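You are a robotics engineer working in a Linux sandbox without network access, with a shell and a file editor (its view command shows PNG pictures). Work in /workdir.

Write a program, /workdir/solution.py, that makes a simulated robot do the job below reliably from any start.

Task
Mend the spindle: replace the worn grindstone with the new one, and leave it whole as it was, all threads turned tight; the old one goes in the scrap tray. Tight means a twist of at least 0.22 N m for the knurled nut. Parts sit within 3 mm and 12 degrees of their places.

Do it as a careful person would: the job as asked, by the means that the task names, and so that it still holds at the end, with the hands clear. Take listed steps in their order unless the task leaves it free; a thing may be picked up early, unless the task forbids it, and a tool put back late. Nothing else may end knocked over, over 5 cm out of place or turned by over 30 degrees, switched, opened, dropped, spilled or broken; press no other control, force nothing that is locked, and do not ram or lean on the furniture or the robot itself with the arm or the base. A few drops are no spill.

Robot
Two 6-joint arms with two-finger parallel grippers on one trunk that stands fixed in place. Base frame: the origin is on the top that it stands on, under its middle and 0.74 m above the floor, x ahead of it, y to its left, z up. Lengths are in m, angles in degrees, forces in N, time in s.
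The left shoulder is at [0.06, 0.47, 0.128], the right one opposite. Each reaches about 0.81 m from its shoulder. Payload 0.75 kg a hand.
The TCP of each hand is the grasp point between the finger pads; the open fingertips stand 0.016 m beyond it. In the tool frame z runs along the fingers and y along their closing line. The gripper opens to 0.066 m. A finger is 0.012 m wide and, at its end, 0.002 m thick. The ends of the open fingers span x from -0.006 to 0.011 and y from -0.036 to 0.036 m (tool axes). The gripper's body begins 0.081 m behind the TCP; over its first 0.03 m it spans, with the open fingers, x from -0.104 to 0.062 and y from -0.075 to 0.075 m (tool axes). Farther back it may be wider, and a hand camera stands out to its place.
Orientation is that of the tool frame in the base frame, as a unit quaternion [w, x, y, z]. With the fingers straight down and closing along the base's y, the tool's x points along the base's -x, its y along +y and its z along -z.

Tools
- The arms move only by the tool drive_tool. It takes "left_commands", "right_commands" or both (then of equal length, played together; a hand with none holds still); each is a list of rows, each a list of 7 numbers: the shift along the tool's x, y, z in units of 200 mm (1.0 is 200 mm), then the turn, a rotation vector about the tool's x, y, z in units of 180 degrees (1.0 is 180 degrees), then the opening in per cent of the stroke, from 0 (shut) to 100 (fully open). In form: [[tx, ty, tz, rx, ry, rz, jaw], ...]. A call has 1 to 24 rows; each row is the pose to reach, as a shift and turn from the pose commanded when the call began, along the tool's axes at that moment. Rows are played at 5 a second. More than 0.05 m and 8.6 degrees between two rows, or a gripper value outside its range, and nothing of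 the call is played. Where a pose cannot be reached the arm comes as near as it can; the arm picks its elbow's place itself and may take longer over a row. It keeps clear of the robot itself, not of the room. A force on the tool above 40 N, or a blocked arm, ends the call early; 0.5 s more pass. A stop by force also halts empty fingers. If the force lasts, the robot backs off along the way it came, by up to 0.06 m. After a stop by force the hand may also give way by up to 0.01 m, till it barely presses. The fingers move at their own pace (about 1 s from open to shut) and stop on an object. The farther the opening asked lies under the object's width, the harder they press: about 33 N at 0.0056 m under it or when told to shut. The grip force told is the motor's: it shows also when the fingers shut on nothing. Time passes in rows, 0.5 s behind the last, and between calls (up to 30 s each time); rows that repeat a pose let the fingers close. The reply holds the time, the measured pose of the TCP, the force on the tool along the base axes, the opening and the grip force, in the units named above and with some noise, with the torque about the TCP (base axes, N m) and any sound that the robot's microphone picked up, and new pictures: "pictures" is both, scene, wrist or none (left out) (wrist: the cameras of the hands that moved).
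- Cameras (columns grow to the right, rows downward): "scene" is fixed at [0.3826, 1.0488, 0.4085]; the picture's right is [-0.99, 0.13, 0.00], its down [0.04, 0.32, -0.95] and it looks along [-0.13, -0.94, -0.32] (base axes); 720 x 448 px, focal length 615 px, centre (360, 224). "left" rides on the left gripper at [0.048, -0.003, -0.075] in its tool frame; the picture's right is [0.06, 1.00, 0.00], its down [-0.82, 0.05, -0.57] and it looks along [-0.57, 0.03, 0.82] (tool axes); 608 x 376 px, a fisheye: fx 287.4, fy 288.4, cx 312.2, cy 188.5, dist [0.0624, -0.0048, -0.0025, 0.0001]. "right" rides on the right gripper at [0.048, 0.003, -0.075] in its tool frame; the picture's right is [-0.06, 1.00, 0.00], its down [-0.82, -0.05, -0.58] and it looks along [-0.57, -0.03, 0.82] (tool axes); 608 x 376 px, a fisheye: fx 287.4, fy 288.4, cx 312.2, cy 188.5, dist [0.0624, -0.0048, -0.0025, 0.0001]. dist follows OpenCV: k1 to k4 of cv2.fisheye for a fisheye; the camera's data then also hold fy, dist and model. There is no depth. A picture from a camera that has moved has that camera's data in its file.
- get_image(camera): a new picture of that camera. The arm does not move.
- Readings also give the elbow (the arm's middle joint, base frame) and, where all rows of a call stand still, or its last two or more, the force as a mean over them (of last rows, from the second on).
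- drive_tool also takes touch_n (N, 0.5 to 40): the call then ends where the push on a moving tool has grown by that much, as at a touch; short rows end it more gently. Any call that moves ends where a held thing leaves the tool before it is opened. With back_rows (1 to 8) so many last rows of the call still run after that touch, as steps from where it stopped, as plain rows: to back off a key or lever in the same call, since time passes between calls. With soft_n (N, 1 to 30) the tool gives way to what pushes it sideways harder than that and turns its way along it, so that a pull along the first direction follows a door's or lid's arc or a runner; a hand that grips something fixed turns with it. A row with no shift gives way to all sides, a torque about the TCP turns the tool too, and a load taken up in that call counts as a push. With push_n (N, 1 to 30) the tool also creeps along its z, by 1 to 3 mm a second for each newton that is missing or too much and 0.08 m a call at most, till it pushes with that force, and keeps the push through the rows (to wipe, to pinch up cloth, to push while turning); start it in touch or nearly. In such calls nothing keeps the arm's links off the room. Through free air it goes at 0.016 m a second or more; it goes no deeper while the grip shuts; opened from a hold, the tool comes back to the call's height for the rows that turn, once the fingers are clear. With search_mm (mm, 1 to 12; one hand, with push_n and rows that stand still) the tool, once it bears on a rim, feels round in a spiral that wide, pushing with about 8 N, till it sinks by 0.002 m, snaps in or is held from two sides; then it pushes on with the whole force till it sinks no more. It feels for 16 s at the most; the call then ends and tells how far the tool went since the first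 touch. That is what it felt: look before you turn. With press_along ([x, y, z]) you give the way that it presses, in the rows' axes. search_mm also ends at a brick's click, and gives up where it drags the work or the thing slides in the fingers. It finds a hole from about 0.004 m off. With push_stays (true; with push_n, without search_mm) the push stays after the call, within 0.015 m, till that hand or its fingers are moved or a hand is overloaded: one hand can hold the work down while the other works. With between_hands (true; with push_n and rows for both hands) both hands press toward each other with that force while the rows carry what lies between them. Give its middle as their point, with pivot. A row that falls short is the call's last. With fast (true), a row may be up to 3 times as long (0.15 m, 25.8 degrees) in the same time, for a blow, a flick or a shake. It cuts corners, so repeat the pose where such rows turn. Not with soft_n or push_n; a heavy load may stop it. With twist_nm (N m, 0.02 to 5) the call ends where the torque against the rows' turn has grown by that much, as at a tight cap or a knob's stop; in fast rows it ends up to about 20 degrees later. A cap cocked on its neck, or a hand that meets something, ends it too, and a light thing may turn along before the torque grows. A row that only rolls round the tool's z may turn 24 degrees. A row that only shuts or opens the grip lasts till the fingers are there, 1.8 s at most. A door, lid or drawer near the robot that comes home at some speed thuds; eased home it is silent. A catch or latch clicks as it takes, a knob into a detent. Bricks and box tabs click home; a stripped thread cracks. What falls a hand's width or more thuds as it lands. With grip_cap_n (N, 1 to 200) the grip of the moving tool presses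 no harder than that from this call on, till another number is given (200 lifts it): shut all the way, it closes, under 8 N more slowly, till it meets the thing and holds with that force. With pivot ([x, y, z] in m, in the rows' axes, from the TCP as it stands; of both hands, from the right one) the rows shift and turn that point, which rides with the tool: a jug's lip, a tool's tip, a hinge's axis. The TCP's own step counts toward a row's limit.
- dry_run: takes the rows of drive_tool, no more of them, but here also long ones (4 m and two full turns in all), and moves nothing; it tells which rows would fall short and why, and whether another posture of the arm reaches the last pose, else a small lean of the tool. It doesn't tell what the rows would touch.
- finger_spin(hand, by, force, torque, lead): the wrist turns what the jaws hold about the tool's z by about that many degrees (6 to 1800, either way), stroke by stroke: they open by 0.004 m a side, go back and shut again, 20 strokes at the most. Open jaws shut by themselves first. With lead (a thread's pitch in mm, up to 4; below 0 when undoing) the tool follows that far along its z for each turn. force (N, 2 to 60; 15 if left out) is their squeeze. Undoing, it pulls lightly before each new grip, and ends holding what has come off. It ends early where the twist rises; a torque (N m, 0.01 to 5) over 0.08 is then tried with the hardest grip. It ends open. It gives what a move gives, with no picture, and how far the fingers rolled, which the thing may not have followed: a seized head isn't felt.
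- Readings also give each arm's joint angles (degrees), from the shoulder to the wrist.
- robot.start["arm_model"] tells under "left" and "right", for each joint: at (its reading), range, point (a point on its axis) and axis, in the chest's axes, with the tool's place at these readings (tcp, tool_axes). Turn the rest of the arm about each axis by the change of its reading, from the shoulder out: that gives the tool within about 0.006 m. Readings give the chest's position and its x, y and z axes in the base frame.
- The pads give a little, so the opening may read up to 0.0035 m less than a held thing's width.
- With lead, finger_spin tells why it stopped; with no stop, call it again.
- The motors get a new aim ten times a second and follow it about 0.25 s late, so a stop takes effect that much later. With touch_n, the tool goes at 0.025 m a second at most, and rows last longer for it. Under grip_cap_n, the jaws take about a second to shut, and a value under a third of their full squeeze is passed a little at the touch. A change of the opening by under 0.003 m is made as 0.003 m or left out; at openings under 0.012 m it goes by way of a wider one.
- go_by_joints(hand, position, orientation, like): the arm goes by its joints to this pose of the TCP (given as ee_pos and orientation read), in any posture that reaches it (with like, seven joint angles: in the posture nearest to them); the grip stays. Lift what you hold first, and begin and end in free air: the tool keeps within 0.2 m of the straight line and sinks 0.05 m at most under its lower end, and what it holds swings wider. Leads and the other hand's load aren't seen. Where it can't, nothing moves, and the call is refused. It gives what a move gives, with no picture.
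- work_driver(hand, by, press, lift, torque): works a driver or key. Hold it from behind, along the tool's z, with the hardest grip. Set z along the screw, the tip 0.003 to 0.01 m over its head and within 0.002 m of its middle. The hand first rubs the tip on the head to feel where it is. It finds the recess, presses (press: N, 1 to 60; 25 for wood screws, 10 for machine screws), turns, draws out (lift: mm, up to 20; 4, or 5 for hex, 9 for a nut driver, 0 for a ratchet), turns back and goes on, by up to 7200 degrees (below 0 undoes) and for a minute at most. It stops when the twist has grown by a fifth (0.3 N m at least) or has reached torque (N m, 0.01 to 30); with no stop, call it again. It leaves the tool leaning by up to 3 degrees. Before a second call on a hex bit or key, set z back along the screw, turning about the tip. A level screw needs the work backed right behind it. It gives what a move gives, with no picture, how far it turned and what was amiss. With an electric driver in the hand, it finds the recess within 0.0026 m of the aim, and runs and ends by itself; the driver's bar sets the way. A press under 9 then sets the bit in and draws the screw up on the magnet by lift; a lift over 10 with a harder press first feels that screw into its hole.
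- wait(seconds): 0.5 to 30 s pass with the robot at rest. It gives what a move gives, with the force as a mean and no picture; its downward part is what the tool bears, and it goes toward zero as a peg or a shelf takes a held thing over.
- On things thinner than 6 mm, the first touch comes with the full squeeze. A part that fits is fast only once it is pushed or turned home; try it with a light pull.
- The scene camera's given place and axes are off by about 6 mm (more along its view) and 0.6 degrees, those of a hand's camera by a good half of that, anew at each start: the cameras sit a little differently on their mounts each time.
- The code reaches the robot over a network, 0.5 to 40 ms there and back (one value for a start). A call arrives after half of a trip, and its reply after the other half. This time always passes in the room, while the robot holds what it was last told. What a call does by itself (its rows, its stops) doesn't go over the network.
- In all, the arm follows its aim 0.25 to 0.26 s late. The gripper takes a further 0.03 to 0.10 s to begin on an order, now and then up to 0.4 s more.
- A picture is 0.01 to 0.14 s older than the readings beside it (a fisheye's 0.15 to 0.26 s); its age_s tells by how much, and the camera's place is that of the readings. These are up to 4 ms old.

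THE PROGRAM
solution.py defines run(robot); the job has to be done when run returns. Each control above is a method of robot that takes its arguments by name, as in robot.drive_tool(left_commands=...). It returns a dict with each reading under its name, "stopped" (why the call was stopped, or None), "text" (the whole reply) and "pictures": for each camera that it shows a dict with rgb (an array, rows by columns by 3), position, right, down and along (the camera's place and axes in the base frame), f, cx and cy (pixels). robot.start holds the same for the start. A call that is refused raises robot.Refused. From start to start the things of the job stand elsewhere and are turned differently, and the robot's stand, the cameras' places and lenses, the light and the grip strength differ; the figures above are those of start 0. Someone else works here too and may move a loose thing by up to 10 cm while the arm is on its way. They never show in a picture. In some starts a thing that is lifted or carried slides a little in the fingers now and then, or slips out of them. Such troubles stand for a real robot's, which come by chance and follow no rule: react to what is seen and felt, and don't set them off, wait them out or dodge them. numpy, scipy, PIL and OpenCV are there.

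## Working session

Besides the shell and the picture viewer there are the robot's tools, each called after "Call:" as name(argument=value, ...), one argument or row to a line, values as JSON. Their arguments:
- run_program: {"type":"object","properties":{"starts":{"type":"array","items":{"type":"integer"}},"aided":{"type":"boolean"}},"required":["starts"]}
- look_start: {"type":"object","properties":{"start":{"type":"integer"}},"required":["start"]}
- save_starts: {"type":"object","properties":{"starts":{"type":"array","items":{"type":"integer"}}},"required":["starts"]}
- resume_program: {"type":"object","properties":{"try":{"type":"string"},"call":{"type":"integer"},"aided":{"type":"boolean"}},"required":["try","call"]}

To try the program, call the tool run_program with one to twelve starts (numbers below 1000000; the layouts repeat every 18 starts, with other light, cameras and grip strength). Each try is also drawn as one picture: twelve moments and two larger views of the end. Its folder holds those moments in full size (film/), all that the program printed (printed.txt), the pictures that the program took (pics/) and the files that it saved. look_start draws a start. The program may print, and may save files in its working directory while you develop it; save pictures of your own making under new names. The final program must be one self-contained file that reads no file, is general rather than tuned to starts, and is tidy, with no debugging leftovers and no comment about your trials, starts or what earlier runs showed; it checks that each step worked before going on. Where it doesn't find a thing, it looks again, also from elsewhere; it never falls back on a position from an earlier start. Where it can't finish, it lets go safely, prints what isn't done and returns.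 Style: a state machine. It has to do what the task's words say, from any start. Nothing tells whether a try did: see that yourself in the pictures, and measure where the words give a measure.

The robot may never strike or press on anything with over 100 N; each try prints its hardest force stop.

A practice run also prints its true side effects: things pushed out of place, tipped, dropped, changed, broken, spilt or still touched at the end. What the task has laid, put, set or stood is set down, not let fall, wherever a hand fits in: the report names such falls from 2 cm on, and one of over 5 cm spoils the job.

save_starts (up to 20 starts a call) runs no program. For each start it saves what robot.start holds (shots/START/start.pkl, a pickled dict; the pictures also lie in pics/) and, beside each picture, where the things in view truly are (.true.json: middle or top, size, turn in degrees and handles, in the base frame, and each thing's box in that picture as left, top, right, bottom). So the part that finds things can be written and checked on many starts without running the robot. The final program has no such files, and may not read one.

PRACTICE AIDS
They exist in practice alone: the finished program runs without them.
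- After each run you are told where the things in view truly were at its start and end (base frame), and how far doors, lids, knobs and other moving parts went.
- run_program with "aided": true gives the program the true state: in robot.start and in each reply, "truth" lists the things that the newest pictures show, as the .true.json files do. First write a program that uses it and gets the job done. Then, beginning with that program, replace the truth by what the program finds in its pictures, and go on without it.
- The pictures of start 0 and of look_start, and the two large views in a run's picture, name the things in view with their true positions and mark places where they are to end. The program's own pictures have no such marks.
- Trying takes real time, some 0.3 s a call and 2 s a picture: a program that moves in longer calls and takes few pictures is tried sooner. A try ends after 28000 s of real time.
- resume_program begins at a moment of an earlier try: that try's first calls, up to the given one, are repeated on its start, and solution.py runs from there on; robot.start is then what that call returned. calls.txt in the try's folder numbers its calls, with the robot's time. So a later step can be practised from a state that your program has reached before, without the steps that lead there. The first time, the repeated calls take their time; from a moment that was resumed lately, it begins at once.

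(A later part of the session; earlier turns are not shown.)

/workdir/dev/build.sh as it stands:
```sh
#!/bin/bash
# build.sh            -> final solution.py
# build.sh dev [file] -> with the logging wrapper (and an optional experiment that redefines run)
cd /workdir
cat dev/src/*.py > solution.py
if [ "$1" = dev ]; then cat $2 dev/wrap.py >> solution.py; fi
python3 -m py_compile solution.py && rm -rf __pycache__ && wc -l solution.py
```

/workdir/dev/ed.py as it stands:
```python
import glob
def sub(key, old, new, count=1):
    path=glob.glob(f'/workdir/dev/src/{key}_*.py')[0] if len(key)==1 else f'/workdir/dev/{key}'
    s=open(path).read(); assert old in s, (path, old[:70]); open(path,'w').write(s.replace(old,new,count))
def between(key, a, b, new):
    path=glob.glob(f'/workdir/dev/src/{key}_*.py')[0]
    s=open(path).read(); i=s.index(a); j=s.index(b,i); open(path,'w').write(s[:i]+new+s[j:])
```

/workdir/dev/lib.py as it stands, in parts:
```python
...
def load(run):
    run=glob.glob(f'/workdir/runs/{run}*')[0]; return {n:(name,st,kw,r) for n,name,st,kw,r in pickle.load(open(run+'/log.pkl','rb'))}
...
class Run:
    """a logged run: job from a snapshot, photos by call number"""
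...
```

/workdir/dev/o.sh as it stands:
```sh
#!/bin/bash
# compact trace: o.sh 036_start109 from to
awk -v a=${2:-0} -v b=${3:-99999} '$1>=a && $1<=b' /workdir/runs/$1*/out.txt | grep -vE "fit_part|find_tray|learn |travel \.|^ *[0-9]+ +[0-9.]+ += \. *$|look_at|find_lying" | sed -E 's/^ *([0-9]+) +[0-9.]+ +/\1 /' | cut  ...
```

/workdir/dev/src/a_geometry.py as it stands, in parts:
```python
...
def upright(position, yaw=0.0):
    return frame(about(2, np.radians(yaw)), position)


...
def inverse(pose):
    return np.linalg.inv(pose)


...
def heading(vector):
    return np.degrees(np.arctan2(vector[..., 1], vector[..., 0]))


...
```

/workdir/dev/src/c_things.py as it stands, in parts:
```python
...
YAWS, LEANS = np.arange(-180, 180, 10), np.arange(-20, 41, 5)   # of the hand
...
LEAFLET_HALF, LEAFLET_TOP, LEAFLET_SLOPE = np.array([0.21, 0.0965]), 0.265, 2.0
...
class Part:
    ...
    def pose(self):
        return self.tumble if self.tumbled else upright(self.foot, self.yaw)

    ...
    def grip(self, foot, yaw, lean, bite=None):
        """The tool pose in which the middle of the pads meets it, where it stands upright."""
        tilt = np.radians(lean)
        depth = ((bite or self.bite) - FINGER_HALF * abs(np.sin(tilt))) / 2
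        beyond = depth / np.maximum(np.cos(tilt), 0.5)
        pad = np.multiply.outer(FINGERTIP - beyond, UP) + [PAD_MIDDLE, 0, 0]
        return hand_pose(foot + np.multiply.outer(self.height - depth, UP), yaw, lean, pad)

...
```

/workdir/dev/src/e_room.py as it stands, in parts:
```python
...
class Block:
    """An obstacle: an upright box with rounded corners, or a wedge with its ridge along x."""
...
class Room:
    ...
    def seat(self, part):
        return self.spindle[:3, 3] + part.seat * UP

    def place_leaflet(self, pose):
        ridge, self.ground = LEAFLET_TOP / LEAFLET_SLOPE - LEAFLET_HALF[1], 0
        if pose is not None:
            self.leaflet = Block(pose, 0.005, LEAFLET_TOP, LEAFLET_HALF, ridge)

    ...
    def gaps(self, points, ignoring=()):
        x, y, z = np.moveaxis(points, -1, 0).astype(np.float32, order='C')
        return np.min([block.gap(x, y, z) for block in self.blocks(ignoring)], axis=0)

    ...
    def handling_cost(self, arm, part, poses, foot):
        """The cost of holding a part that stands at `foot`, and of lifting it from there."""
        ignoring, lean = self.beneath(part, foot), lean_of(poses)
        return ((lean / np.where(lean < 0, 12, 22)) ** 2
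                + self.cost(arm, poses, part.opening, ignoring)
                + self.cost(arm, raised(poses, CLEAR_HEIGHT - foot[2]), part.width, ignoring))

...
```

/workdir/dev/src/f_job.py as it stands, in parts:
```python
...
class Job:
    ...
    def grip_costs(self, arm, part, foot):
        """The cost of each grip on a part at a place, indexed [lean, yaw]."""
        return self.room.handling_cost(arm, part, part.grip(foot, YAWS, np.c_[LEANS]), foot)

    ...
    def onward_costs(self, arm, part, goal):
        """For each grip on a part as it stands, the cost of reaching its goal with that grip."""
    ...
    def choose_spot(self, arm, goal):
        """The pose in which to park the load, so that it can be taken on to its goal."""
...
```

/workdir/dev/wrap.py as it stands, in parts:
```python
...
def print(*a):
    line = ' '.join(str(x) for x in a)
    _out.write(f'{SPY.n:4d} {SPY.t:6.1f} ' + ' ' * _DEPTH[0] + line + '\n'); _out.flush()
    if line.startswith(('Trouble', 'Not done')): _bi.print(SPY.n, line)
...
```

```bash
cd /workdir/dev; cat > t_137c.py <<'EOF'
from lib import *
R=Run('041_start137','new_in'); j=R.job; room=j.room; L,Rt=j.arms
part=j.new
g=part.grip(part.foot,-20,40); part.yaw=heading(-g[:3,0]); Rt.hold=inverse(g)@part.pose; Rt.load=part;  part.place='hand'
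for dy,dl in ((5,5),(2.5,2.5)):
  YAWS=np.arange(-180,180,dy); LEANS=np.arange(-20,41,dl)
  later=j.onward_costs(L,part,'spindle').min(axis=1)
  xs=np.arange(0.09,0.18,0.01); ys=np.arange(-0.11,0.005,0.01)
  print('      '+' '.join(f'{y:10.2f}' for y in ys))
  for x in xs:
    row=[]
    for y in ys:
        s=np.array([x,y,0.]); free=room.gaps(s[None])[0]-part.radius
        l=(j.grip_costs(L,part,s).min(axis=1)+later).min(); r=room.handling_cost(Rt,part,upright(s,YAWS)@inverse(Rt.hold),s).min()
        row.append(f"{min(l,99):3.0f}/{min(r,99):2.0f}/{free*1e3:3.0f}")
    print(f'{x:.2f}  '+' '.join(row))
c=room.handling_cost(Rt,part,part.grip(room.seat(part),YAWS,np.c_[LEANS]),room.seat(part))
print([(l,round(r.min(),1),YAWS[r.argmin()]) for l,r in zip(LEANS,c) if np.isfinite(r.min())])
EOF
python3 t_137c.py
```

```text
           -0.11      -0.10      -0.09      -0.08      -0.07      -0.06      -0.05      -0.04      -0.03      -0.02      -0.01      -0.00
0.09   99/ 4/ 63  99/ 4/ 56  99/ 4/ 48  99/ 4/ 41  99/ 4/ 35  99/ 4/ 29  99/ 5/ 24  99/ 5/ 19  99/ 6/ 16  99/ 7/ 13  99/99/ 12  99/99/ 11
0.10   99/ 4/ 70  99/ 4/ 62  99/ 4/ 56  99/ 4/ 49  99/ 4/ 43  99/ 4/ 38  99/ 5/ 33  99/ 5/ 29  99/ 5/ 25  99/ 6/ 23  99/ 8/ 21  26/99/ 21
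0.11   99/ 4/ 77  99/ 4/ 70  99/ 4/ 63  52/ 4/ 57  99/ 4/ 51  99/ 4/ 46  99/ 5/ 42  99/ 5/ 38  99/ 5/ 35  99/ 6/ 29  99/ 8/ 22  17/ 9/ 15
0.12   99/ 4/ 76  99/ 4/ 70  52/ 4/ 65  99/ 4/ 61  99/ 4/ 58  99/ 5/ 52  99/ 5/ 44  99/ 6/ 36  17/ 6/ 29  99/ 6/ 22  16/ 9/ 15  16/99/  8
0.13   99/ 4/ 68  99/ 4/ 62  52/ 4/ 56  38/ 4/ 52  99/ 4/ 48  99/ 5/ 46  17/ 6/ 38  17/ 6/ 30  58/ 6/ 22  16/ 6/ 15   9/99/  8   9/99/  0
0.14   99/ 4/ 60  99/ 4/ 54  38/ 4/ 48  26/ 4/ 43  99/ 5/ 39  17/ 5/ 36  58/ 6/ 33  17/ 7/ 24  58/99/ 16   9/ 7/  8   9/99/  1  10/99/ -7
0.15   99/ 4/ 53  99/ 4/ 46  99/ 4/ 40  99/ 4/ 34  99/ 5/ 30  99/ 6/ 27  46/ 7/ 25  57/ 8/ 20  10/99/ 11  16/99/  2   6/ 7/ -6   6/99/-14
0.16   99/ 4/ 46  99/ 4/ 39  99/ 4/ 32  99/ 5/ 26  99/ 5/ 20  99/ 6/ 17  99/ 8/ 15  58/99/ 15   7/99/  8   6/99/ -1   6/99/-11  21/99/-20
0.17   99/ 4/ 38  99/ 4/ 31  99/ 4/ 25  99/ 5/ 18  99/ 6/ 12  99/ 8/  7  99/99/  5  99/99/  5  46/99/  8   7/99/ -1  18/99/-11  20/99/-20
           -0.11      -0.10      -0.09      -0.08      -0.07      -0.06      -0.05      -0.04      -0.03      -0.02      -0.01      -0.00
0.09   99/ 4/ 63  99/ 4/ 56  99/ 4/ 48  99/ 4/ 41  99/ 4/ 35  99/ 4/ 29  99/ 5/ 24  99/ 5/ 19  99/ 6/ 16  99/ 7/ 13  99/ 9/ 12  99/99/ 11
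0.10   99/ 4/ 70  99/ 4/ 62  99/ 4/ 56  99/ 4/ 49  99/ 4/ 43  99/ 4/ 38  99/ 5/ 33  99/ 5/ 29  99/ 5/ 25  99/ 6/ 23  99/ 8/ 21  26/10/ 21
0.11   99/ 4/ 77  99/ 4/ 70  99/ 4/ 63  52/ 4/ 57  99/ 4/ 51  99/ 4/ 46  99/ 5/ 42  99/ 5/ 38  99/ 5/ 35  99/ 6/ 29  99/ 7/ 22  17/ 9/ 15
0.12   99/ 4/ 76  99/ 4/ 70  52/ 4/ 65  99/ 4/ 61  99/ 4/ 58  99/ 5/ 52  99/ 5/ 44  99/ 6/ 36  17/ 6/ 29  99/ 6/ 22  16/ 7/ 15  16/99/  8
0.13   99/ 4/ 68  99/ 4/ 62  52/ 4/ 56  38/ 4/ 52  99/ 4/ 48  99/ 5/ 46  17/ 6/ 38  17/ 6/ 30  58/ 6/ 22  16/ 6/ 15   9/ 8/  8   9/99/  0
0.14   99/ 4/ 60  99/ 4/ 54  38/ 4/ 48  26/ 4/ 43  99/ 5/ 39  17/ 5/ 36  58/ 6/ 33  17/ 7/ 24  58/99/ 16   9/ 7/  8   9/ 7/  1  10/99/ -7
0.15   99/ 4/ 53  99/ 4/ 46  99/ 4/ 40  99/ 4/ 34  99/ 5/ 30  99/ 6/ 27  46/ 7/ 25  57/ 8/ 20  10/99/ 11  16/99/  2   6/ 7/ -6   6/99/-14
0.16   99/ 4/ 46  99/ 4/ 39  99/ 4/ 32  99/ 5/ 26  99/ 5/ 20  99/ 6/ 17  99/ 8/ 15  58/99/ 15   7/99/  8   6/99/ -1   6/99/-11  21/99/-20
0.17   99/ 4/ 38  99/ 4/ 31  99/ 4/ 25  99/ 5/ 18  99/ 6/ 12  99/ 8/  7  99/99/  5  99/99/  5  46/99/  8   7/99/ -1  18/99/-11  20/99/-20
[(np.float64(-20.0), np.float64(4.3), np.float64(140.0)), (np.float64(-17.5), np.float64(4.2), np.float64(135.0)), (np.float64(17.5), np.float64(2.6), np.float64(-42.5)), (np.float64(20.0), np.float64(2.4), np.float64(-40.0)), (np.float64(22.5), np.float64(2.3), np.float64(-37.5)), (np.float64(25.0), np.float64(2.3), np.float64(-35.0)), (np.float64(27.5), np.float64(2.4), np.float64(-40.0)), (np.float64(30.0), np.float64(2.7), np.float64(-40.0)), (np.float64(32.5), np.float64(3.3), np.float64(-37.5)), (np.float64(35.0), np.float64(3.9), np.float64(-27.5)), (np.float64(37.5), np.float64(4.6), np.float64(-27.5)), (np.float64(40.0), np.float64(5.4), np.float64(-72.5))]
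```

```bash
cd /workdir/dev; sed -i 's/^  YAWS=np.arange(-180,180,dy); LEANS=np.arange(-20,41,dl)/  import lib; lib.YAWS=YAWS=np.arange(-180,180,dy); lib.LEANS=LEANS=np.arange(-20,41,dl)/' t_137c.py; python3 t_137c.py | head -20
```

```text
           -0.11      -0.10      -0.09      -0.08      -0.07      -0.06      -0.05      -0.04      -0.03      -0.02      -0.01      -0.00
0.09   99/ 4/ 63  99/ 4/ 56  99/ 4/ 48  99/ 4/ 41  99/ 4/ 35  99/ 4/ 29  99/ 5/ 24  99/ 5/ 19  99/ 6/ 16  99/ 7/ 13  99/99/ 12  99/99/ 11
0.10   99/ 4/ 70  99/ 4/ 62  99/ 4/ 56  99/ 4/ 49  99/ 4/ 43  99/ 4/ 38  99/ 5/ 33  99/ 5/ 29  99/ 5/ 25  99/ 6/ 23  99/ 8/ 21  26/99/ 21
0.11   99/ 4/ 77  99/ 4/ 70  99/ 4/ 63  52/ 4/ 57  99/ 4/ 51  99/ 4/ 46  99/ 5/ 42  99/ 5/ 38  99/ 5/ 35  99/ 6/ 29  99/ 8/ 22  17/ 9/ 15
0.12   99/ 4/ 76  99/ 4/ 70  52/ 4/ 65  52/ 4/ 61  99/ 4/ 58  99/ 5/ 52  99/ 5/ 44  99/ 6/ 36  17/ 6/ 29  16/ 6/ 22  16/ 9/ 15  16/99/  8
0.13   99/ 4/ 68  99/ 4/ 62  52/ 4/ 56  38/ 4/ 52  99/ 4/ 48  99/ 5/ 46  17/ 6/ 38  17/ 6/ 30  16/ 6/ 22  16/ 6/ 15   9/99/  8   9/99/  0
0.14   99/ 4/ 60  37/ 4/ 54  38/ 4/ 48  26/ 4/ 43  99/ 5/ 39  17/ 5/ 36  58/ 6/ 33  17/ 7/ 24  10/99/ 16   9/ 7/  8   9/99/  1   9/99/ -7
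0.15   99/ 4/ 53  99/ 4/ 46  99/ 4/ 40  99/ 4/ 34  99/ 5/ 30  99/ 6/ 27  38/ 7/ 25  11/ 8/ 20  10/99/ 11   9/99/  2   6/ 7/ -6   6/99/-14
0.16   99/ 4/ 46  99/ 4/ 39  99/ 4/ 32  99/ 5/ 26  99/ 5/ 20  99/ 6/ 17  99/ 8/ 15  58/99/ 15   7/99/  8   6/99/ -1   6/99/-11  18/99/-20
0.17   99/ 4/ 38  99/ 4/ 31  99/ 4/ 25  99/ 5/ 18  99/ 6/ 12  99/ 8/  7  99/99/  5  99/99/  5  19/99/  8   7/99/ -1  11/99/-11  16/99/-20
           -0.11      -0.10      -0.09      -0.08      -0.07      -0.06      -0.05      -0.04      -0.03      -0.02      -0.01      -0.00
0.09   99/ 4/ 63  99/ 4/ 56  99/ 4/ 48  99/ 4/ 41  99/ 4/ 35  99/ 4/ 29  99/ 5/ 24  99/ 5/ 19  99/ 6/ 16  99/ 7/ 13  99/ 9/ 12  32/99/ 11
0.10   99/ 4/ 70  99/ 4/ 62  99/ 4/ 56  54/ 4/ 49  99/ 4/ 43  99/ 4/ 38  99/ 5/ 33  99/ 5/ 29  99/ 5/ 25  99/ 6/ 23  99/ 8/ 21  22/10/ 21
0.11   99/ 4/ 77  99/ 4/ 70  99/ 4/ 63  45/ 4/ 57  99/ 4/ 51  99/ 4/ 46  99/ 5/ 42  99/ 5/ 38  21/ 5/ 35  21/ 6/ 29  21/ 7/ 22  17/ 9/ 15
0.12   99/ 4/ 76  99/ 4/ 70  44/ 4/ 65  38/ 4/ 61  99/ 4/ 58  99/ 5/ 52  21/ 5/ 44  21/ 6/ 36  17/ 6/ 29  16/ 6/ 22  13/ 7/ 15  13/99/  8
0.13   99/ 4/ 68  52/ 4/ 62  37/ 4/ 56  31/ 4/ 52  99/ 4/ 48  21/ 5/ 46  17/ 6/ 38  17/ 6/ 30  13/ 6/ 22  12/ 6/ 15   9/ 8/  8   9/99/  0
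0.14   61/ 4/ 60  37/ 4/ 54  31/ 4/ 48  26/ 4/ 43  21/ 5/ 39  17/ 5/ 36  13/ 6/ 33  13/ 7/ 24  10/99/ 16   9/ 7/  8   7/ 7/  1   7/99/ -7
0.15   99/ 4/ 53  99/ 4/ 46  99/ 4/ 40  17/ 4/ 34  14/ 5/ 30  99/ 6/ 27  38/ 7/ 25  11/ 8/ 20   8/99/ 11   7/99/  2   5/ 7/ -6   6/99/-14
0.16   99/ 4/ 46  99/ 4/ 39  99/ 4/ 32  99/ 5/ 26  99/ 5/ 20  99/ 6/ 17  99/ 8/ 15  37/99/ 15   7/99/  8   5/99/ -1   5/99/-11  17/99/-20
0.17   99/ 4/ 38  99/ 4/ 31  99/ 4/ 25  99/ 5/ 18  99/ 6/ 12  99/ 8/  7  99/99/  5  99/99/  5  10/99/  8   7/99/ -1   6/99/-11  12/99/-20
```

```bash
cd /workdir/dev; cat > t_137c.py <<'EOF'
from lib import *
import lib
for run in ('041_start137','040_start119','036_start119'):
  try: R=Run(run,'new_in')
  except Exception as e: print(run,e); continue
  j=R.job; room=j.room; L,Rt=j.arms
  part=j.new; print(run,room.leaflet.pose[:2,3],heading(room.leaflet.pose[:3,0]),np.degrees(L.offsets))
  g=part.grip(part.foot,-20,40); part.yaw=heading(-g[:3,0]); Rt.hold=inverse(g)@part.pose; Rt.load=part;  part.place='hand'
  for rad in (0.005,0,):
    room.leaflet.radius=rad
    later=j.onward_costs(L,part,'spindle').min(axis=1)
    xs=np.arange(0.10,0.18,0.01); ys=np.arange(-0.11,0.005,0.01)
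    print('      '+' '.join(f'{y:10.2f}' for y in ys))
    for x in xs:
      row=[]
      for y in ys:
        s=np.array([x,y,0.]); free=room.gaps(s[None])[0]-part.radius
        l=(j.grip_costs(L,part,s).min(axis=1)+later).min(); r=room.handling_cost(Rt,part,upright(s,YAWS)@inverse(Rt.hold),s).min()
        row.append(f"{min(l,99):3.0f}/{min(r,99):2.0f}/{free*1e3:3.0f}")
      print(f'{x:.2f}  '+' '.join(row))
    print(j.choose_spot(Rt,'spindle')[:3,3])
EOF
python3 t_137c.py; grep -h "leaflet" ../shots/1[01]*/pics/000_scene.true.json | head -0; python3 - <<'EOF'
import json
for t in json.load(open('/workdir/shots/101/pics/000_scene.true.json'))['things']: print(t)
EOF
```

```text
041_start137 [0.4273 0.0294] -136.30484646876602 [ 0.0317 -1.0818  0.6553 -0.1325  0.2872 -1.6394]
           -0.11      -0.10      -0.09      -0.08      -0.07      -0.06      -0.05      -0.04      -0.03      -0.02      -0.01      -0.00
0.10   99/ 4/ 70  99/ 4/ 62  99/ 4/ 56  99/ 4/ 49  99/ 4/ 43  99/ 4/ 38  99/ 5/ 33  99/ 5/ 29  99/ 6/ 25  99/ 7/ 23  99/ 8/ 21  26/99/ 21
0.11   99/ 4/ 77  99/ 4/ 70  99/ 4/ 63  52/ 4/ 57  99/ 4/ 51  99/ 4/ 46  99/ 5/ 42  99/ 5/ 38  99/ 5/ 35  99/ 6/ 29  99/99/ 22  17/99/ 15
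0.12   99/ 4/ 76  99/ 4/ 70  52/ 4/ 65  99/ 4/ 61  99/ 4/ 58  99/ 5/ 52  99/ 5/ 44  99/ 6/ 36  17/ 6/ 29  99/ 6/ 22  16/99/ 15  16/99/  8
0.13   99/ 4/ 68  99/ 4/ 62  52/ 4/ 56  38/ 4/ 52  99/ 4/ 48  99/ 5/ 46  17/ 6/ 38  17/ 6/ 30  58/ 7/ 22  16/ 6/ 15   9/99/  8   9/99/  0
0.14   99/ 4/ 60  99/ 4/ 54  38/ 4/ 48  26/ 4/ 43  99/ 5/ 39  17/ 6/ 36  58/ 6/ 33  17/99/ 24  58/99/ 16   9/ 7/  8   9/99/  1  10/99/ -7
0.15   99/ 4/ 53  99/ 4/ 46  99/ 4/ 40  99/ 4/ 34  99/ 5/ 30  99/ 6/ 27  46/ 7/ 25  57/ 8/ 20  10/99/ 11  16/99/  2   6/99/ -6   6/99/-14
0.16   99/ 4/ 46  99/ 4/ 39  99/ 4/ 32  99/ 5/ 26  99/ 6/ 20  99/ 7/ 17  99/99/ 15  58/99/ 15   7/99/  8   6/99/ -1   6/99/-11  21/99/-20
0.17   99/ 4/ 38  99/ 4/ 31  99/ 4/ 25  99/ 5/ 18  99/ 6/ 12  99/ 8/  7  99/99/  5  99/99/  5  46/99/  8   7/99/ -1  18/99/-11  20/99/-20
[ 0.14 -0.08  0.  ]
           -0.11      -0.10      -0.09      -0.08      -0.07      -0.06      -0.05      -0.04      -0.03      -0.02      -0.01      -0.00
0.10   99/ 4/ 70  99/ 4/ 62  99/ 4/ 56  99/ 4/ 49  99/ 4/ 43  99/ 4/ 38  99/ 4/ 33  99/ 5/ 29  99/ 5/ 25  99/ 6/ 23  99/ 7/ 21  26/ 9/ 21
0.11   99/ 4/ 77  99/ 4/ 70  99/ 4/ 63  52/ 4/ 57  99/ 4/ 51  99/ 4/ 46  99/ 5/ 42  99/ 5/ 38  99/ 5/ 35  99/ 6/ 29  99/ 8/ 22  17/99/ 15
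0.12   99/ 4/ 81  99/ 4/ 75  51/ 4/ 70  37/ 4/ 65  99/ 4/ 60  99/ 4/ 52  99/ 5/ 44  99/ 5/ 36  16/ 5/ 29  16/ 6/ 22  16/ 7/ 15  16/99/  8
0.13   99/ 4/ 73  51/ 4/ 67  51/ 4/ 61  25/ 4/ 57  99/ 4/ 53  58/ 5/ 47  16/ 5/ 38  16/ 6/ 30  15/ 6/ 22  15/ 6/ 15   9/99/  8   9/99/  0
0.14   99/ 4/ 65  37/ 4/ 59  37/ 4/ 53  25/ 4/ 48  99/ 4/ 44  16/ 5/ 41  16/ 5/ 33  16/ 6/ 24   9/ 6/ 16   9/ 6/  8   9/ 6/  1   9/99/ -7
0.15   52/ 4/ 58  37/ 4/ 51  25/ 4/ 45  99/ 4/ 39  17/ 5/ 35  99/ 5/ 32  10/ 6/ 30  10/ 7/ 20   9/99/ 11   9/ 7/  2   5/99/ -6   6/99/-14
0.16   99/ 4/ 51  99/ 4/ 44  99/ 4/ 37  99/ 4/ 31  99/ 5/ 25  99/ 6/ 22  57/ 7/ 20  45/99/ 18   6/99/  8   5/99/ -1   5/99/-11  21/ 7/-20
0.17   99/ 4/ 43  99/ 4/ 36  99/ 4/ 30  99/ 4/ 23  99/ 5/ 17  99/ 6/ 12  99/ 8/ 10  46/99/ 10  18/99/  9   5/99/ -1  17/99/-11  20/99/-20
[ 0.12 -0.02  0.  ]
040_start119 list index out of range
036_start119 list index out of range
{'name': 'new grindstone', 'centre': [0.029, -0.114, 0.013], 'size': [0.058, 0.058, 0.025], 'yaw': -49.0, 'tilt': 0, 'foot_top_z': [0.0, 0.025], 'box': [430, 318, 462, 344]}
{'name': 'clamp flange', 'centre': [0.177, 0.106, 0.093], 'size': [0.04, 0.04, 0.014], 'yaw': -135.0, 'tilt': 0, 'foot_top_z': [0.086, 0.1], 'box': [315, 263, 330, 273]}
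{'name': 'knurled nut', 'centre': [0.177, 0.106, 0.107], 'size': [0.034, 0.034, 0.014], 'yaw': -135.0, 'tilt': 0, 'foot_top_z': [0.1, 0.114], 'box': [316, 258, 329, 265]}
{'name': 'wheel guard', 'centre': [0.177, 0.106, 0.08], 'size': [0.077, 0.076, 0.135], 'yaw': -135.0, 'tilt': 0, 'foot_top_z': [0.012, 0.147], 'box': [306, 239, 345, 310]}
{'name': 'worn grindstone', 'centre': [0.177, 0.106, 0.074], 'size': [0.058, 0.058, 0.025], 'yaw': -135.0, 'tilt': 0, 'foot_top_z': [0.061, 0.086], 'box': [311, 266, 330, 286]}
{'name': 'scrap tray', 'top': [0.382, 0.325, 0.004], 'size': [0.12, 0.1], 'yaw': -135.0}
{'name': 'scrap tray', 'centre': [0.382, 0.325, 0.011], 'size': [0.13, 0.11, 0.022], 'yaw': -135.0, 'tilt': 0, 'foot_top_z': [0.0, 0.022], 'box': [199, 256, 268, 288]}
{'name': 'leaflet', 'centre': [0.435, 0.031, 0.133], 'size': [0.42, 0.193, 0.265], 'yaw': -138.0, 'tilt': 0, 'foot_top_z': [0.0, 0.265], 'box': [274, 147, 449, 297]}
```

```bash
cd /workdir/dev; python3 - <<'EOF'
import sys; sys.path.insert(0,'/workdir/dev')
from ed import *
sub('e',"self.leaflet = Block(pose, 0.005, LEAFLET_TOP, LEAFLET_HALF, ridge)","self.leaflet = Block(pose, 0, LEAFLET_TOP, LEAFLET_HALF, ridge)")
EOF
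./build.sh dev
```

```text
2198 solution.py
```

Call:
run_program(
  starts=[155,156,157,158,159,160,161,148,150,153,147,173],
  aided=true,
)

```text
start 155: the program ran to its end; ended at 665 s after 565 calls; force stops 0; side effects: none; picture: runs/043_start155/film.png
truly, at the start (base frame, m): new grindstone middle [0.029, -0.114, 0.013], turned -49.0 degrees; clamp flange middle [0.177, 0.106, 0.093], turned -135.0 degrees; knurled nut middle [0.177, 0.106, 0.107], turned -135.0 degrees; wheel guard middle [0.177, 0.106, 0.08], turned -135.0 degrees; worn grindstone middle [0.177, 0.106, 0.074], turned -135.0 degrees; scrap tray top [0.382, 0.325, 0.004], turned -135.0 degrees; scrap tray middle [0.382, 0.325, 0.011], turned -135.0 degrees; leaflet middle [0.435, 0.031, 0.133], turned -138.0 degrees
truly, at the end (base frame, m): new grindstone middle [0.177, 0.106, 0.074], turned -165.0 degrees; clamp flange middle [0.177, 0.106, 0.093], turned -144.0 degrees; knurled nut middle [0.177, 0.106, 0.107], turned 50.0 degrees; wheel guard middle [0.177, 0.106, 0.08], turned -141.0 degrees; worn grindstone middle [0.376, 0.326, 0.017], turned -116.0 degrees; scrap tray top [0.382, 0.325, 0.004], turned -135.0 degrees; scrap tray middle [0.382, 0.325, 0.011], turned -135.0 degrees
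466 Trouble while trying to tighten the nut: the nut took only 0.28 N m
calls 565 t 664.5 real 1084 from 17:12:29 cpu 50

start 156: the program ran to its end; ended at 599 s after 501 calls; force stops 0; side effects: none; picture: runs/043_start156/film.png
truly, at the start (base frame, m): new grindstone middle [0.115, 0.068, 0.013], turned -106.0 degrees; clamp flange middle [0.247, 0.177, 0.093], turned -135.0 degrees; knurled nut middle [0.247, 0.177, 0.107], turned -135.0 degrees; wheel guard middle [0.248, 0.177, 0.08], turned -135.0 degrees; worn grindstone middle [0.247, 0.177, 0.074], turned -135.0 degrees; scrap tray top [0.453, 0.396, 0.004], turned -135.0 degrees; scrap tray middle [0.453, 0.396, 0.011], turned -135.0 degrees; leaflet middle [0.46, 0.069, 0.133], turned -116.0 degrees
truly, at the end (base frame, m): new grindstone middle [0.247, 0.177, 0.074], turned -166.0 degrees; clamp flange middle [0.248, 0.177, 0.093], turned 44.0 degrees; knurled nut middle [0.247, 0.177, 0.107], turned 40.0 degrees; wheel guard middle [0.248, 0.177, 0.08], turned -134.0 degrees; worn grindstone middle [0.453, 0.396, 0.017], turned -56.0 degrees; scrap tray top [0.453, 0.396, 0.004], turned -135.0 degrees; scrap tray middle [0.453, 0.396, 0.011], turned -135.0 degrees; leaflet middle [0.46, 0.069, 0.133], turned -116.0 degrees
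calls 501 t 599.4 real 1045 from 17:11:21 cpu 47

start 157: the program ran to its end; ended at 797 s after 663 calls; force stops 0; side effects: none; picture: runs/043_start157/film.png
truly, at the start (base frame, m): new grindstone middle [0.198, 0.14, 0.013], turned 20.0 degrees; clamp flange middle [0.177, -0.035, 0.093], turned 135.0 degrees; wheel guard middle [0.177, -0.036, 0.08], turned 135.0 degrees; worn grindstone middle [0.177, -0.035, 0.074], turned 135.0 degrees; scrap tray top [0.396, -0.24, 0.004], turned 135.0 degrees; scrap tray middle [0.396, -0.24, 0.011], turned 135.0 degrees; leaflet middle [-0.107, -0.167, 0.133], turned 139.0 degrees
truly, at the end (base frame, m): new grindstone middle [0.177, -0.036, 0.074], turned 141.0 degrees; clamp flange middle [0.177, -0.036, 0.093], turned 55.0 degrees; knurled nut middle [0.177, -0.035, 0.107], turned 157.0 degrees; wheel guard middle [0.177, -0.036, 0.08], turned 127.0 degrees; worn grindstone middle [0.403, -0.245, 0.017], turned 167.0 degrees; scrap tray top [0.396, -0.24, 0.004], turned 135.0 degrees; scrap tray middle [0.396, -0.24, 0.011], turned 135.0 degrees
543 Trouble while trying to tighten the nut: the nut took only 0.34 N m
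calls 663 t 796.9 real 1326 from 17:11:21 cpu 56

start 158: the program ran to its end; ended at 667 s after 552 calls; force stops 0; side effects: none; picture: runs/043_start158/film.png
truly, at the start (base frame, m): new grindstone middle [0.108, -0.063, 0.013], turned -173.0 degrees; clamp flange middle [0.247, 0.177, 0.093], turned -135.0 degrees; wheel guard middle [0.248, 0.177, 0.08], turned -135.0 degrees; worn grindstone middle [0.247, 0.177, 0.074], turned -135.0 degrees; scrap tray top [0.453, 0.396, 0.004], turned -135.0 degrees; scrap tray middle [0.453, 0.396, 0.011], turned -135.0 degrees
truly, at the end (base frame, m): new grindstone middle [0.247, 0.177, 0.074], turned 166.0 degrees; clamp flange middle [0.248, 0.177, 0.093], turned -134.0 degrees; wheel guard middle [0.248, 0.177, 0.08], turned -132.0 degrees; worn grindstone middle [0.455, 0.396, 0.017], turned -85.0 degrees; scrap tray top [0.453, 0.396, 0.004], turned -135.0 degrees; scrap tray middle [0.453, 0.396, 0.011], turned -135.0 degrees
282 Trouble while trying to fit the new stone: the left arm did not get there: stopped in row 4 (left hand): the held thing left the tool; the commanded pose is now the measured one
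calls 552 t 666.7 real 1106 from 17:11:42 cpu 66

start 159: the program ran to its end; ended at 837 s after 617 calls; force stops 0; side effects: none; picture: runs/043_start159/film.png
truly, at the start (base frame, m): new grindstone middle [0.091, 0.278, 0.013], turned -117.0 degrees; clamp flange middle [0.15, 0.1, 0.093], turned 90.0 degrees; knurled nut middle [0.15, 0.1, 0.107], turned 90.0 degrees; wheel guard middle [0.15, 0.1, 0.08], turned 90.0 degrees; worn grindstone middle [0.15, 0.1, 0.074], turned 90.0 degrees; scrap tray top [0.16, -0.2, 0.004], turned 90.0 degrees; scrap tray middle [0.16, -0.2, 0.011], turned 90.0 degrees
truly, at the end (base frame, m): new grindstone middle [0.15, 0.1, 0.074], turned -127.0 degrees; clamp flange middle [0.15, 0.1, 0.093], turned 78.0 degrees; knurled nut middle [0.15, 0.1, 0.107], turned -179.0 degrees; wheel guard middle [0.15, 0.1, 0.08], turned 93.0 degrees; worn grindstone middle [0.156, -0.204, 0.017], turned 53.0 degrees; scrap tray top [0.16, -0.2, 0.004], turned 90.0 degrees; scrap tray middle [0.16, -0.2, 0.011], turned 90.0 degrees
528 Trouble while trying to tighten the nut: the nut took only 0.32 N m
calls 617 t 836.5 real 1343 from 17:11:48 cpu 47

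start 160: the program ran to its end; ended at 638 s after 545 calls; force stops 0; side effects: none; picture: runs/043_start160/film.png
truly, at the start (base frame, m): new grindstone middle [0.069, 0.082, 0.013], turned 17.0 degrees; clamp flange middle [0.247, 0.177, 0.093], turned -135.0 degrees; knurled nut middle [0.247, 0.177, 0.107], turned -135.0 degrees; wheel guard middle [0.248, 0.177, 0.08], turned -135.0 degrees; worn grindstone middle [0.247, 0.177, 0.074], turned -135.0 degrees; scrap tray top [0.453, 0.396, 0.004], turned -135.0 degrees; scrap tray middle [0.453, 0.396, 0.011], turned -135.0 degrees; leaflet middle [0.453, 0.085, 0.133], turned -128.0 degrees
truly, at the end (base frame, m): new grindstone middle [0.248, 0.177, 0.074], turned 66.0 degrees; clamp flange middle [0.247, 0.176, 0.093], turned -135.0 degrees; knurled nut middle [0.247, 0.177, 0.107], turned -58.0 degrees; wheel guard middle [0.248, 0.177, 0.08], turned -136.0 degrees; worn grindstone middle [0.454, 0.398, 0.017], turned -65.0 degrees; scrap tray top [0.453, 0.396, 0.004], turned -135.0 degrees; scrap tray middle [0.453, 0.396, 0.011], turned -135.0 degrees; leaflet middle [0.453, 0.085, 0.133], turned -128.0 degrees
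calls 545 t 637.9 real 1058 from 17:12:22 cpu 49

start 161: the program ran to its end; ended at 765 s after 645 calls; force stops 0; side effects: none; picture: runs/043_start161/film.png
truly, at the start (base frame, m): new grindstone middle [0.073, 0.101, 0.013], turned -167.0 degrees; clamp flange middle [0.247, -0.106, 0.093], turned 135.0 degrees; wheel guard middle [0.247, -0.106, 0.08], turned 135.0 degrees; worn grindstone middle [0.247, -0.106, 0.074], turned 135.0 degrees; scrap tray top [0.481, -0.301, 0.004], turned 127.0 degrees; scrap tray middle [0.481, -0.301, 0.011], turned 127.0 degrees; leaflet middle [0.174, -0.282, 0.133], turned 149.0 degrees
truly, at the end (base frame, m): new grindstone middle [0.247, -0.106, 0.074], turned -77.0 degrees; clamp flange middle [0.247, -0.106, 0.093], turned -160.0 degrees; wheel guard middle [0.247, -0.106, 0.08], turned 135.0 degrees; worn grindstone middle [0.486, -0.298, 0.017], turned 18.0 degrees; scrap tray top [0.482, -0.3, 0.004], turned 127.0 degrees; leaflet middle [0.174, -0.282, 0.133], turned 149.0 degrees; scrap tray middle [0.482, -0.3, 0.011], turned 127.0 degrees
513 Trouble while trying to tighten the nut: the nut took only 0.32 N m
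calls 645 t 764.6 real 1205 from 17:12:38 cpu 60

start 148: the program ran to its end; ended at 836 s after 619 calls; force stops 0; side effects: none; picture: runs/043_start148/film.png
truly, at the start (base frame, m): new grindstone middle [0.169, 0.275, 0.013], turned -93.0 degrees; clamp flange middle [0.15, 0.1, 0.093], turned 90.0 degrees; wheel guard middle [0.15, 0.1, 0.08], turned 90.0 degrees; worn grindstone middle [0.15, 0.1, 0.074], turned 90.0 degrees; scrap tray top [0.16, -0.2, 0.004], turned 90.0 degrees; scrap tray middle [0.16, -0.2, 0.011], turned 90.0 degrees
truly, at the end (base frame, m): new grindstone middle [0.15, 0.1, 0.074], turned -133.0 degrees; clamp flange middle [0.15, 0.1, 0.093], turned 80.0 degrees; wheel guard middle [0.15, 0.1, 0.08], turned 92.0 degrees; worn grindstone middle [0.157, -0.207, 0.017], turned -28.0 degrees; scrap tray top [0.161, -0.199, 0.004], turned 90.0 degrees; scrap tray middle [0.161, -0.199, 0.011], turned 90.0 degrees
250 Trouble while trying to put the worn stone in the scrap tray: the left arm did not get there: stopped in row 7 (left hand): the held thing left the tool; the commanded pose is now the measured one
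calls 619 t 835.8 real 1367 from 17:11:21 cpu 51

start 150: the program ran to its end; ended at 824 s after 630 calls; force stops 0; side effects: none; picture: runs/043_start150/film.png
truly, at the start (base frame, m): new grindstone middle [0.189, 0.289, 0.013], turned 136.0 degrees; clamp flange middle [0.15, 0.1, 0.093], turned 90.0 degrees; wheel guard middle [0.15, 0.1, 0.08], turned 90.0 degrees; worn grindstone middle [0.15, 0.1, 0.074], turned 90.0 degrees; scrap tray top [0.16, -0.2, 0.004], turned 90.0 degrees; scrap tray middle [0.16, -0.2, 0.011], turned 90.0 degrees
truly, at the end (base frame, m): new grindstone middle [0.15, 0.1, 0.074], turned -175.0 degrees; clamp flange middle [0.15, 0.1, 0.093], turned 100.0 degrees; wheel guard middle [0.15, 0.1, 0.08], turned 90.0 degrees; worn grindstone middle [0.158, -0.201, 0.017], turned 140.0 degrees; scrap tray top [0.16, -0.2, 0.004], turned 90.0 degrees; scrap tray middle [0.16, -0.2, 0.011], turned 90.0 degrees
547 Trouble while trying to tighten the nut: the nut took only 0.24 N m
calls 630 t 823.7 real 1268 from 17:12:35 cpu 51

start 153: the program ran to its end; ended at 851 s after 650 calls; force stops 0; side effects: none; picture: runs/043_start153/film.png
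truly, at the start (base frame, m): new grindstone middle [0.239, 0.307, 0.013], turned 34.0 degrees; clamp flange middle [0.15, 0.1, 0.093], turned 90.0 degrees; wheel guard middle [0.15, 0.1, 0.08], turned 90.0 degrees; worn grindstone middle [0.15, 0.1, 0.074], turned 90.0 degrees; scrap tray top [0.16, -0.2, 0.004], turned 90.0 degrees; scrap tray middle [0.16, -0.2, 0.011], turned 90.0 degrees
truly, at the end (base frame, m): new grindstone middle [0.15, 0.1, 0.074], turned 64.0 degrees; clamp flange middle [0.15, 0.1, 0.093], turned 81.0 degrees; wheel guard middle [0.15, 0.1, 0.08], turned 88.0 degrees; worn grindstone middle [0.16, -0.207, 0.017], turned -31.0 degrees; scrap tray top [0.16, -0.2, 0.004], turned 90.0 degrees; scrap tray middle [0.16, -0.2, 0.011], turned 90.0 degrees
228 Trouble while trying to take off the flange: the left arm did not get there: stopped in row 5 (left hand): the held thing left the tool; the commanded pose is now the measured one
calls 650 t 850.9 real 1332 from 17:11:48 cpu 51

start 147: the program ran to its end; ended at 898 s after 675 calls; force stops 0; side effects: none; picture: runs/043_start147/film.png
truly, at the start (base frame, m): new grindstone middle [0.183, 0.276, 0.013], turned -14.0 degrees; clamp flange middle [0.15, 0.0, 0.093], turned 90.0 degrees; wheel guard middle [0.15, 0.0, 0.08], turned 90.0 degrees; worn grindstone middle [0.15, 0.0, 0.074], turned 90.0 degrees; scrap tray top [0.16, -0.3, 0.004], turned 90.0 degrees; scrap tray middle [0.16, -0.3, 0.011], turned 90.0 degrees
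truly, at the end (base frame, m): new grindstone middle [0.15, -0.001, 0.074], turned 26.0 degrees; clamp flange middle [0.15, 0.0, 0.093], turned -141.0 degrees; wheel guard middle [0.15, 0.0, 0.08], turned 91.0 degrees; worn grindstone middle [0.155, -0.297, 0.017], turned -73.0 degrees; scrap tray top [0.16, -0.3, 0.004], turned 90.0 degrees; scrap tray middle [0.16, -0.3, 0.011], turned 90.0 degrees
47 Trouble while trying to take off the guard: the left arm did not get there: stopped in row 7 (left hand): the held thing left the tool; the commanded pose is now the measured one
calls 675 t 897.6 real 1413 from 17:11:47 cpu 56

start 173: the program ran to its end; ended at 760 s after 610 calls; force stops 0; side effects: none; picture: runs/043_start173/film.png
truly, at the start (base frame, m): new grindstone middle [0.029, -0.114, 0.013], turned -49.0 degrees; clamp flange middle [0.177, 0.106, 0.093], turned -135.0 degrees; wheel guard middle [0.177, 0.106, 0.08], turned -135.0 degrees; worn grindstone middle [0.177, 0.106, 0.074], turned -135.0 degrees; scrap tray top [0.382, 0.325, 0.004], turned -135.0 degrees; scrap tray middle [0.382, 0.325, 0.011], turned -135.0 degrees; leaflet middle [0.435, 0.031, 0.133], turned -138.0 degrees
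truly, at the end (base frame, m): new grindstone middle [0.177, 0.106, 0.074], turned -82.0 degrees; clamp flange middle [0.177, 0.107, 0.093], turned -134.0 degrees; wheel guard middle [0.177, 0.106, 0.08], turned -141.0 degrees; worn grindstone middle [0.383, 0.332, 0.017], turned -115.0 degrees; scrap tray top [0.382, 0.325, 0.004], turned -135.0 degrees; scrap tray middle [0.382, 0.325, 0.011], turned -135.0 degrees
calls 610 t 759.9 real 1299 from 17:11:20 cpu 92
```

```bash
cd /workdir; for r in 155 157 173; do echo == $r; n=$(grep -m1 " guard_on" runs/043_start$r/out.txt | awk '{print $1}'); dev/o.sh 043_start$r 24 50 170 | grep -E "choose_stroke|choose_grip|check_hold|track|spot|put"; echo ...; dev/o.sh 043_start$r $n 9999 170 | grep -vE "^[0-9]+ = |settle|leave|recover"; done
```

```text
== 155
28 choose_stroke  = None left gauged ['right', 'left'] stroke (np.int64(160), np.int64(440)) lean 0  spindle (175.6,108.7,0.0)@-135 err(-1.4,2.7,0.0) tilt 0 yaw -135.0 tr
28 choose_grip guard table = (left, (178.1,106.6,148.7) y-40/l5) 
30 track . guard = True (176.6,109.3,13.5) err(-0.4,3.3,1.5) tilt 0 yaw -135.0
34 track . guard = True (176.9,109.2,13.4) err(-0.1,3.2,1.4) tilt 0 yaw -135.0
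42 check_hold left guard = . hold (-10.5,-0.4,133.7) w 0.0251 tip 0.8 err(0.9,1.7,3.3) tilt 0 yaw -135.0
43 choose_spot left spindle = (120.0,280.0,0.0)@-135 
45 check_hold left guard = . hold (-12.0,-0.9,133.4) w 0.0251 tip 1.1 err(-0.4,1.4,-0.1) tilt 0 yaw -135.0
...
480 guard_on 
480 bring guard spindle
480 take guard spindle
480 face_guard 
484 spot . guard (120.0,278.7,0.3) 0.12 = True (118.9,281.6,-2.7) err(-1.1,3.6,-2.7) tilt 0 yaw -135.0
484 choose_grip guard spindle = (left, (121.4,279.5,133.9) y-40/l5) 
484 take_hold left guard (121.4,279.5,133.9) y-40/l5
486 spot . guard (118.9,281.6,-2.7) 0.12 = True (118.7,280.8,-1.5) err(-1.3,2.8,-1.5) tilt 0 yaw -135.0
496 spot . guard (118.7,280.8,-1.5) 0.03 = True (119.0,281.0,-2.1) err(-1.0,3.0,-2.1) tilt 0 yaw -135.0
502 lower left (121.5,278.9,134.5) y-40/l5 5 = False miss (-1.0,-0.1,0.4) F [-1.1, -1.1, 1.9]
504 check_hold left guard = . hold (-11.4,-0.5,133.8) w 0.0251 tip 0.6 err(-0.7,1.6,0.1) tilt 0 yaw -135.0
505 fit_on left
507 check_hold left guard = . hold (-11.0,-0.6,133.7) w 0.0251 tip 0.9 err(0.4,2.3,3.0) tilt 0 yaw -140.0
507 slide_on left (179.0,107.2,149.4) y-45/l5
545 lower left (179.0,107.2,137.4) y-45/l5 5 = True miss (-0.0,-0.4,13.0) F [0.1, -1.8, 6.9]
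554 ** stopped: None heard: snap
555 press left (179.0,107.2,149.4) y-45/l5 35 = True miss (-0.2,0.3,-0.7) F [12.1, 13.8, 17.9, 19.3, 17.4, 22.9, 21.4, -0.2]
555 put guard (177.9,107.9,14.5)@-135 = None tilt 1 to 126 mid (177.9,107.9,82.0) true (177.0,106.0,80.0) tilt 0
557 let_go left spindle = None 
558 track . guard = True (176.9,109.2,18.6) err(-0.1,3.2,6.6) tilt 0 yaw -141.0
558 check 
558 face_guard 
562 spot . guard (176.9,109.2,18.6) 0.12 = True (176.4,109.3,12.6) err(-0.6,3.3,0.6) tilt 0 yaw -141.0
564 spot . guard (176.4,109.3,12.6) 0.12 = True (175.5,108.5,12.3) err(-1.5,2.5,0.3) tilt 0 yaw -141.0
== 157
32 choose_stroke  = None right gauged ['left', 'right'] stroke (np.int64(-100), np.int64(100)) lean 5  spindle (173.5,-35.4,0.0)@135 err(-3.5,0.6,0.0) tilt 0 yaw 135.0 tr
32 choose_grip guard table = (right, (176.7,-36.0,148.7) y-10/l5) 
34 track . guard = True (173.4,-37.9,11.1) err(-3.6,-1.9,-0.9) tilt 0 yaw 135.0
44 track . guard = True (173.4,-38.3,12.2) err(-3.6,-2.3,0.2) tilt 0 yaw 135.0
...
562 guard_on 
562 bring guard spindle
562 take guard spindle
562 face_guard 
567 spot . guard (199.1,-217.8,0.1) 0.12 = True (198.8,-221.0,-1.2) err(-3.2,-5.0,-1.2) tilt 0 yaw 134.0
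567 choose_grip guard spindle = (right, (202.0,-221.6,135.5) y-10/l5) 
567 take_hold right guard (202.0,-221.6,135.5) y-10/l5
569 spot . guard (198.8,-221.0,-1.2) 0.12 = True (199.6,-219.0,-1.2) err(-2.4,-3.0,-1.2) tilt 0 yaw 134.0
579 spot . guard (199.6,-219.0,-1.2) 0.03 = True (199.4,-219.5,-2.1) err(-2.6,-3.5,-2.1) tilt 0 yaw 134.0
585 lower right (202.7,-220.0,134.5) y-10/l5 5 = False miss (0.1,0.5,0.7) F [0.7, -0.7, 2.7]
587 check_hold right guard = . hold (-8.1,1.1,134.6) w 0.025 tip 0.7 err(-1.7,-2.7,-0.2) tilt 0 yaw 134.0
588 fit_on right
590 check_hold right guard = . hold (-9.9,0.5,134.4) w 0.0247 tip 1.9 err(0.2,-3.0,2.8) tilt 1 yaw 130.0
590 slide_on right (177.3,-39.2,148.2) y-10/l5
632 lower right (177.3,-39.2,136.2) y-10/l5 5 = True miss (-0.0,0.8,13.1) F [0.9, 1.0, 6.6]
645 ** stopped: None heard: snap
646 press right (177.3,-39.2,148.2) y-10/l5 35 = True miss (0.2,0.3,-1.2) F [19.7, 14.4, 15.4, 17.3, 20.1, 24.4, 19.9, 0.4]
646 put guard (175.2,-37.5,12.3)@135 = None tilt 1 to -158 mid (175.2,-37.5,79.8) true (177.0,-36.0,80.0) tilt 0
648 let_go right spindle = None 
649 track . guard = True (173.7,-38.7,16.3) err(-3.3,-2.7,4.3) tilt 0 yaw 127.0
649 check 
649 face_guard 
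653 spot . guard (173.7,-38.7,16.3) 0.12 = True (173.0,-38.4,11.7) err(-4.0,-2.4,-0.3) tilt 0 yaw 127.0
655 spot . guard (173.0,-38.4,11.7) 0.12 = True (170.3,-37.3,10.4) err(-6.7,-1.3,-1.6) tilt 0 yaw 127.0
657 spot . guard (170.3,-37.3,10.4) 0.12 = True (174.3,-37.5,11.5) err(-2.7,-1.5,-0.5) tilt 0 yaw 127.0
659 spot . guard (174.3,-37.5,11.5) 0.12 = True (173.2,-33.8,11.5) err(-3.8,2.2,-0.5) tilt 0 yaw 127.0
661 spot . guard (173.2,-33.8,11.5) 0.12 = True (171.1,-36.8,13.4) err(-5.9,-0.8,1.4) tilt 0 yaw 127.0
== 173
29 choose_stroke  = None left gauged ['right', 'left'] stroke (np.int64(160), np.int64(440)) lean 0  spindle (174.7,108.2,0.0)@-135 err(-2.3,2.2,0.0) tilt 0 yaw -135.0 tr
29 choose_grip guard table = (left, (177.2,106.1,148.7) y-40/l5) 
31 track . guard = True (175.5,108.6,14.0) err(-1.5,2.6,2.0) tilt 0 yaw -135.0
41 track . guard = True (175.7,108.5,14.2) err(-1.3,2.5,2.2) tilt 0 yaw -135.0
49 check_hold left guard = . hold (-10.0,-1.5,134.3) w 0.0251 tip 0.8 err(-0.4,1.2,3.4) tilt 0 yaw -135.0
50 choose_spot left spindle = (120.0,280.0,0.0)@-135 
...
535 guard_on 
535 bring guard spindle
535 take guard spindle
535 face_guard 
539 spot . guard (121.1,278.9,-0.3) 0.12 = True (119.5,281.5,-3.1) err(-2.5,3.5,-3.1) tilt 0 yaw -136.0
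539 choose_grip guard spindle = (left, (122.0,279.4,133.6) y-40/l5) 
539 take_hold left guard (122.0,279.4,133.6) y-40/l5
541 spot . guard (119.5,281.5,-3.1) 0.12 = True (120.0,281.0,-1.9) err(-2.0,3.0,-1.9) tilt 0 yaw -136.0
548 spot . guard (120.0,281.0,-1.9) 0.03 = True (120.5,280.7,-1.6) err(-1.5,2.7,-1.6) tilt 0 yaw -136.0
553 lower left (123.0,278.6,135.0) y-40/l5 5 = False miss (0.1,-0.3,0.4) F [0.0, -0.6, 2.3]
555 check_hold left guard = . hold (-9.2,-0.2,135.1) w 0.0251 tip 0.7 err(-1.1,1.8,-0.4) tilt 0 yaw -136.0
556 fit_on left
558 check_hold left guard = . hold (-9.3,0.1,135.1) w 0.0251 tip 1.0 err(-0.7,2.3,2.9) tilt 0 yaw -140.0
558 slide_on left (178.2,105.3,150.8) y-45/l5
590 lower left (178.2,105.3,138.8) y-45/l5 5 = True miss (0.3,-0.2,12.9) F [0.5, -1.8, 8.5]
599 ** stopped: None heard: snap
600 press left (178.2,105.3,150.8) y-45/l5 35 = True miss (0.2,-0.0,-0.4) F [15.3, 11.4, 14.0, 18.6, 18.2, 22.3, 25.7, 6.6]
600 put guard (177.2,106.9,15.0)@-135 = None tilt 1 to 122 mid (177.2,106.9,82.5) true (177.0,106.0,80.0) tilt 0
602 let_go left spindle = None 
603 track . guard = True (175.5,108.4,16.1) err(-1.5,2.4,4.1) tilt 0 yaw -141.0
603 check 
603 face_guard 
607 spot . guard (175.5,108.4,16.1) 0.12 = True (175.3,108.7,13.2) err(-1.7,2.7,1.2) tilt 0 yaw -141.0
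609 spot . guard (175.3,108.7,13.2) 0.12 = True (174.5,107.9,12.7) err(-2.5,1.9,0.7) tilt 0 yaw -141.0
```

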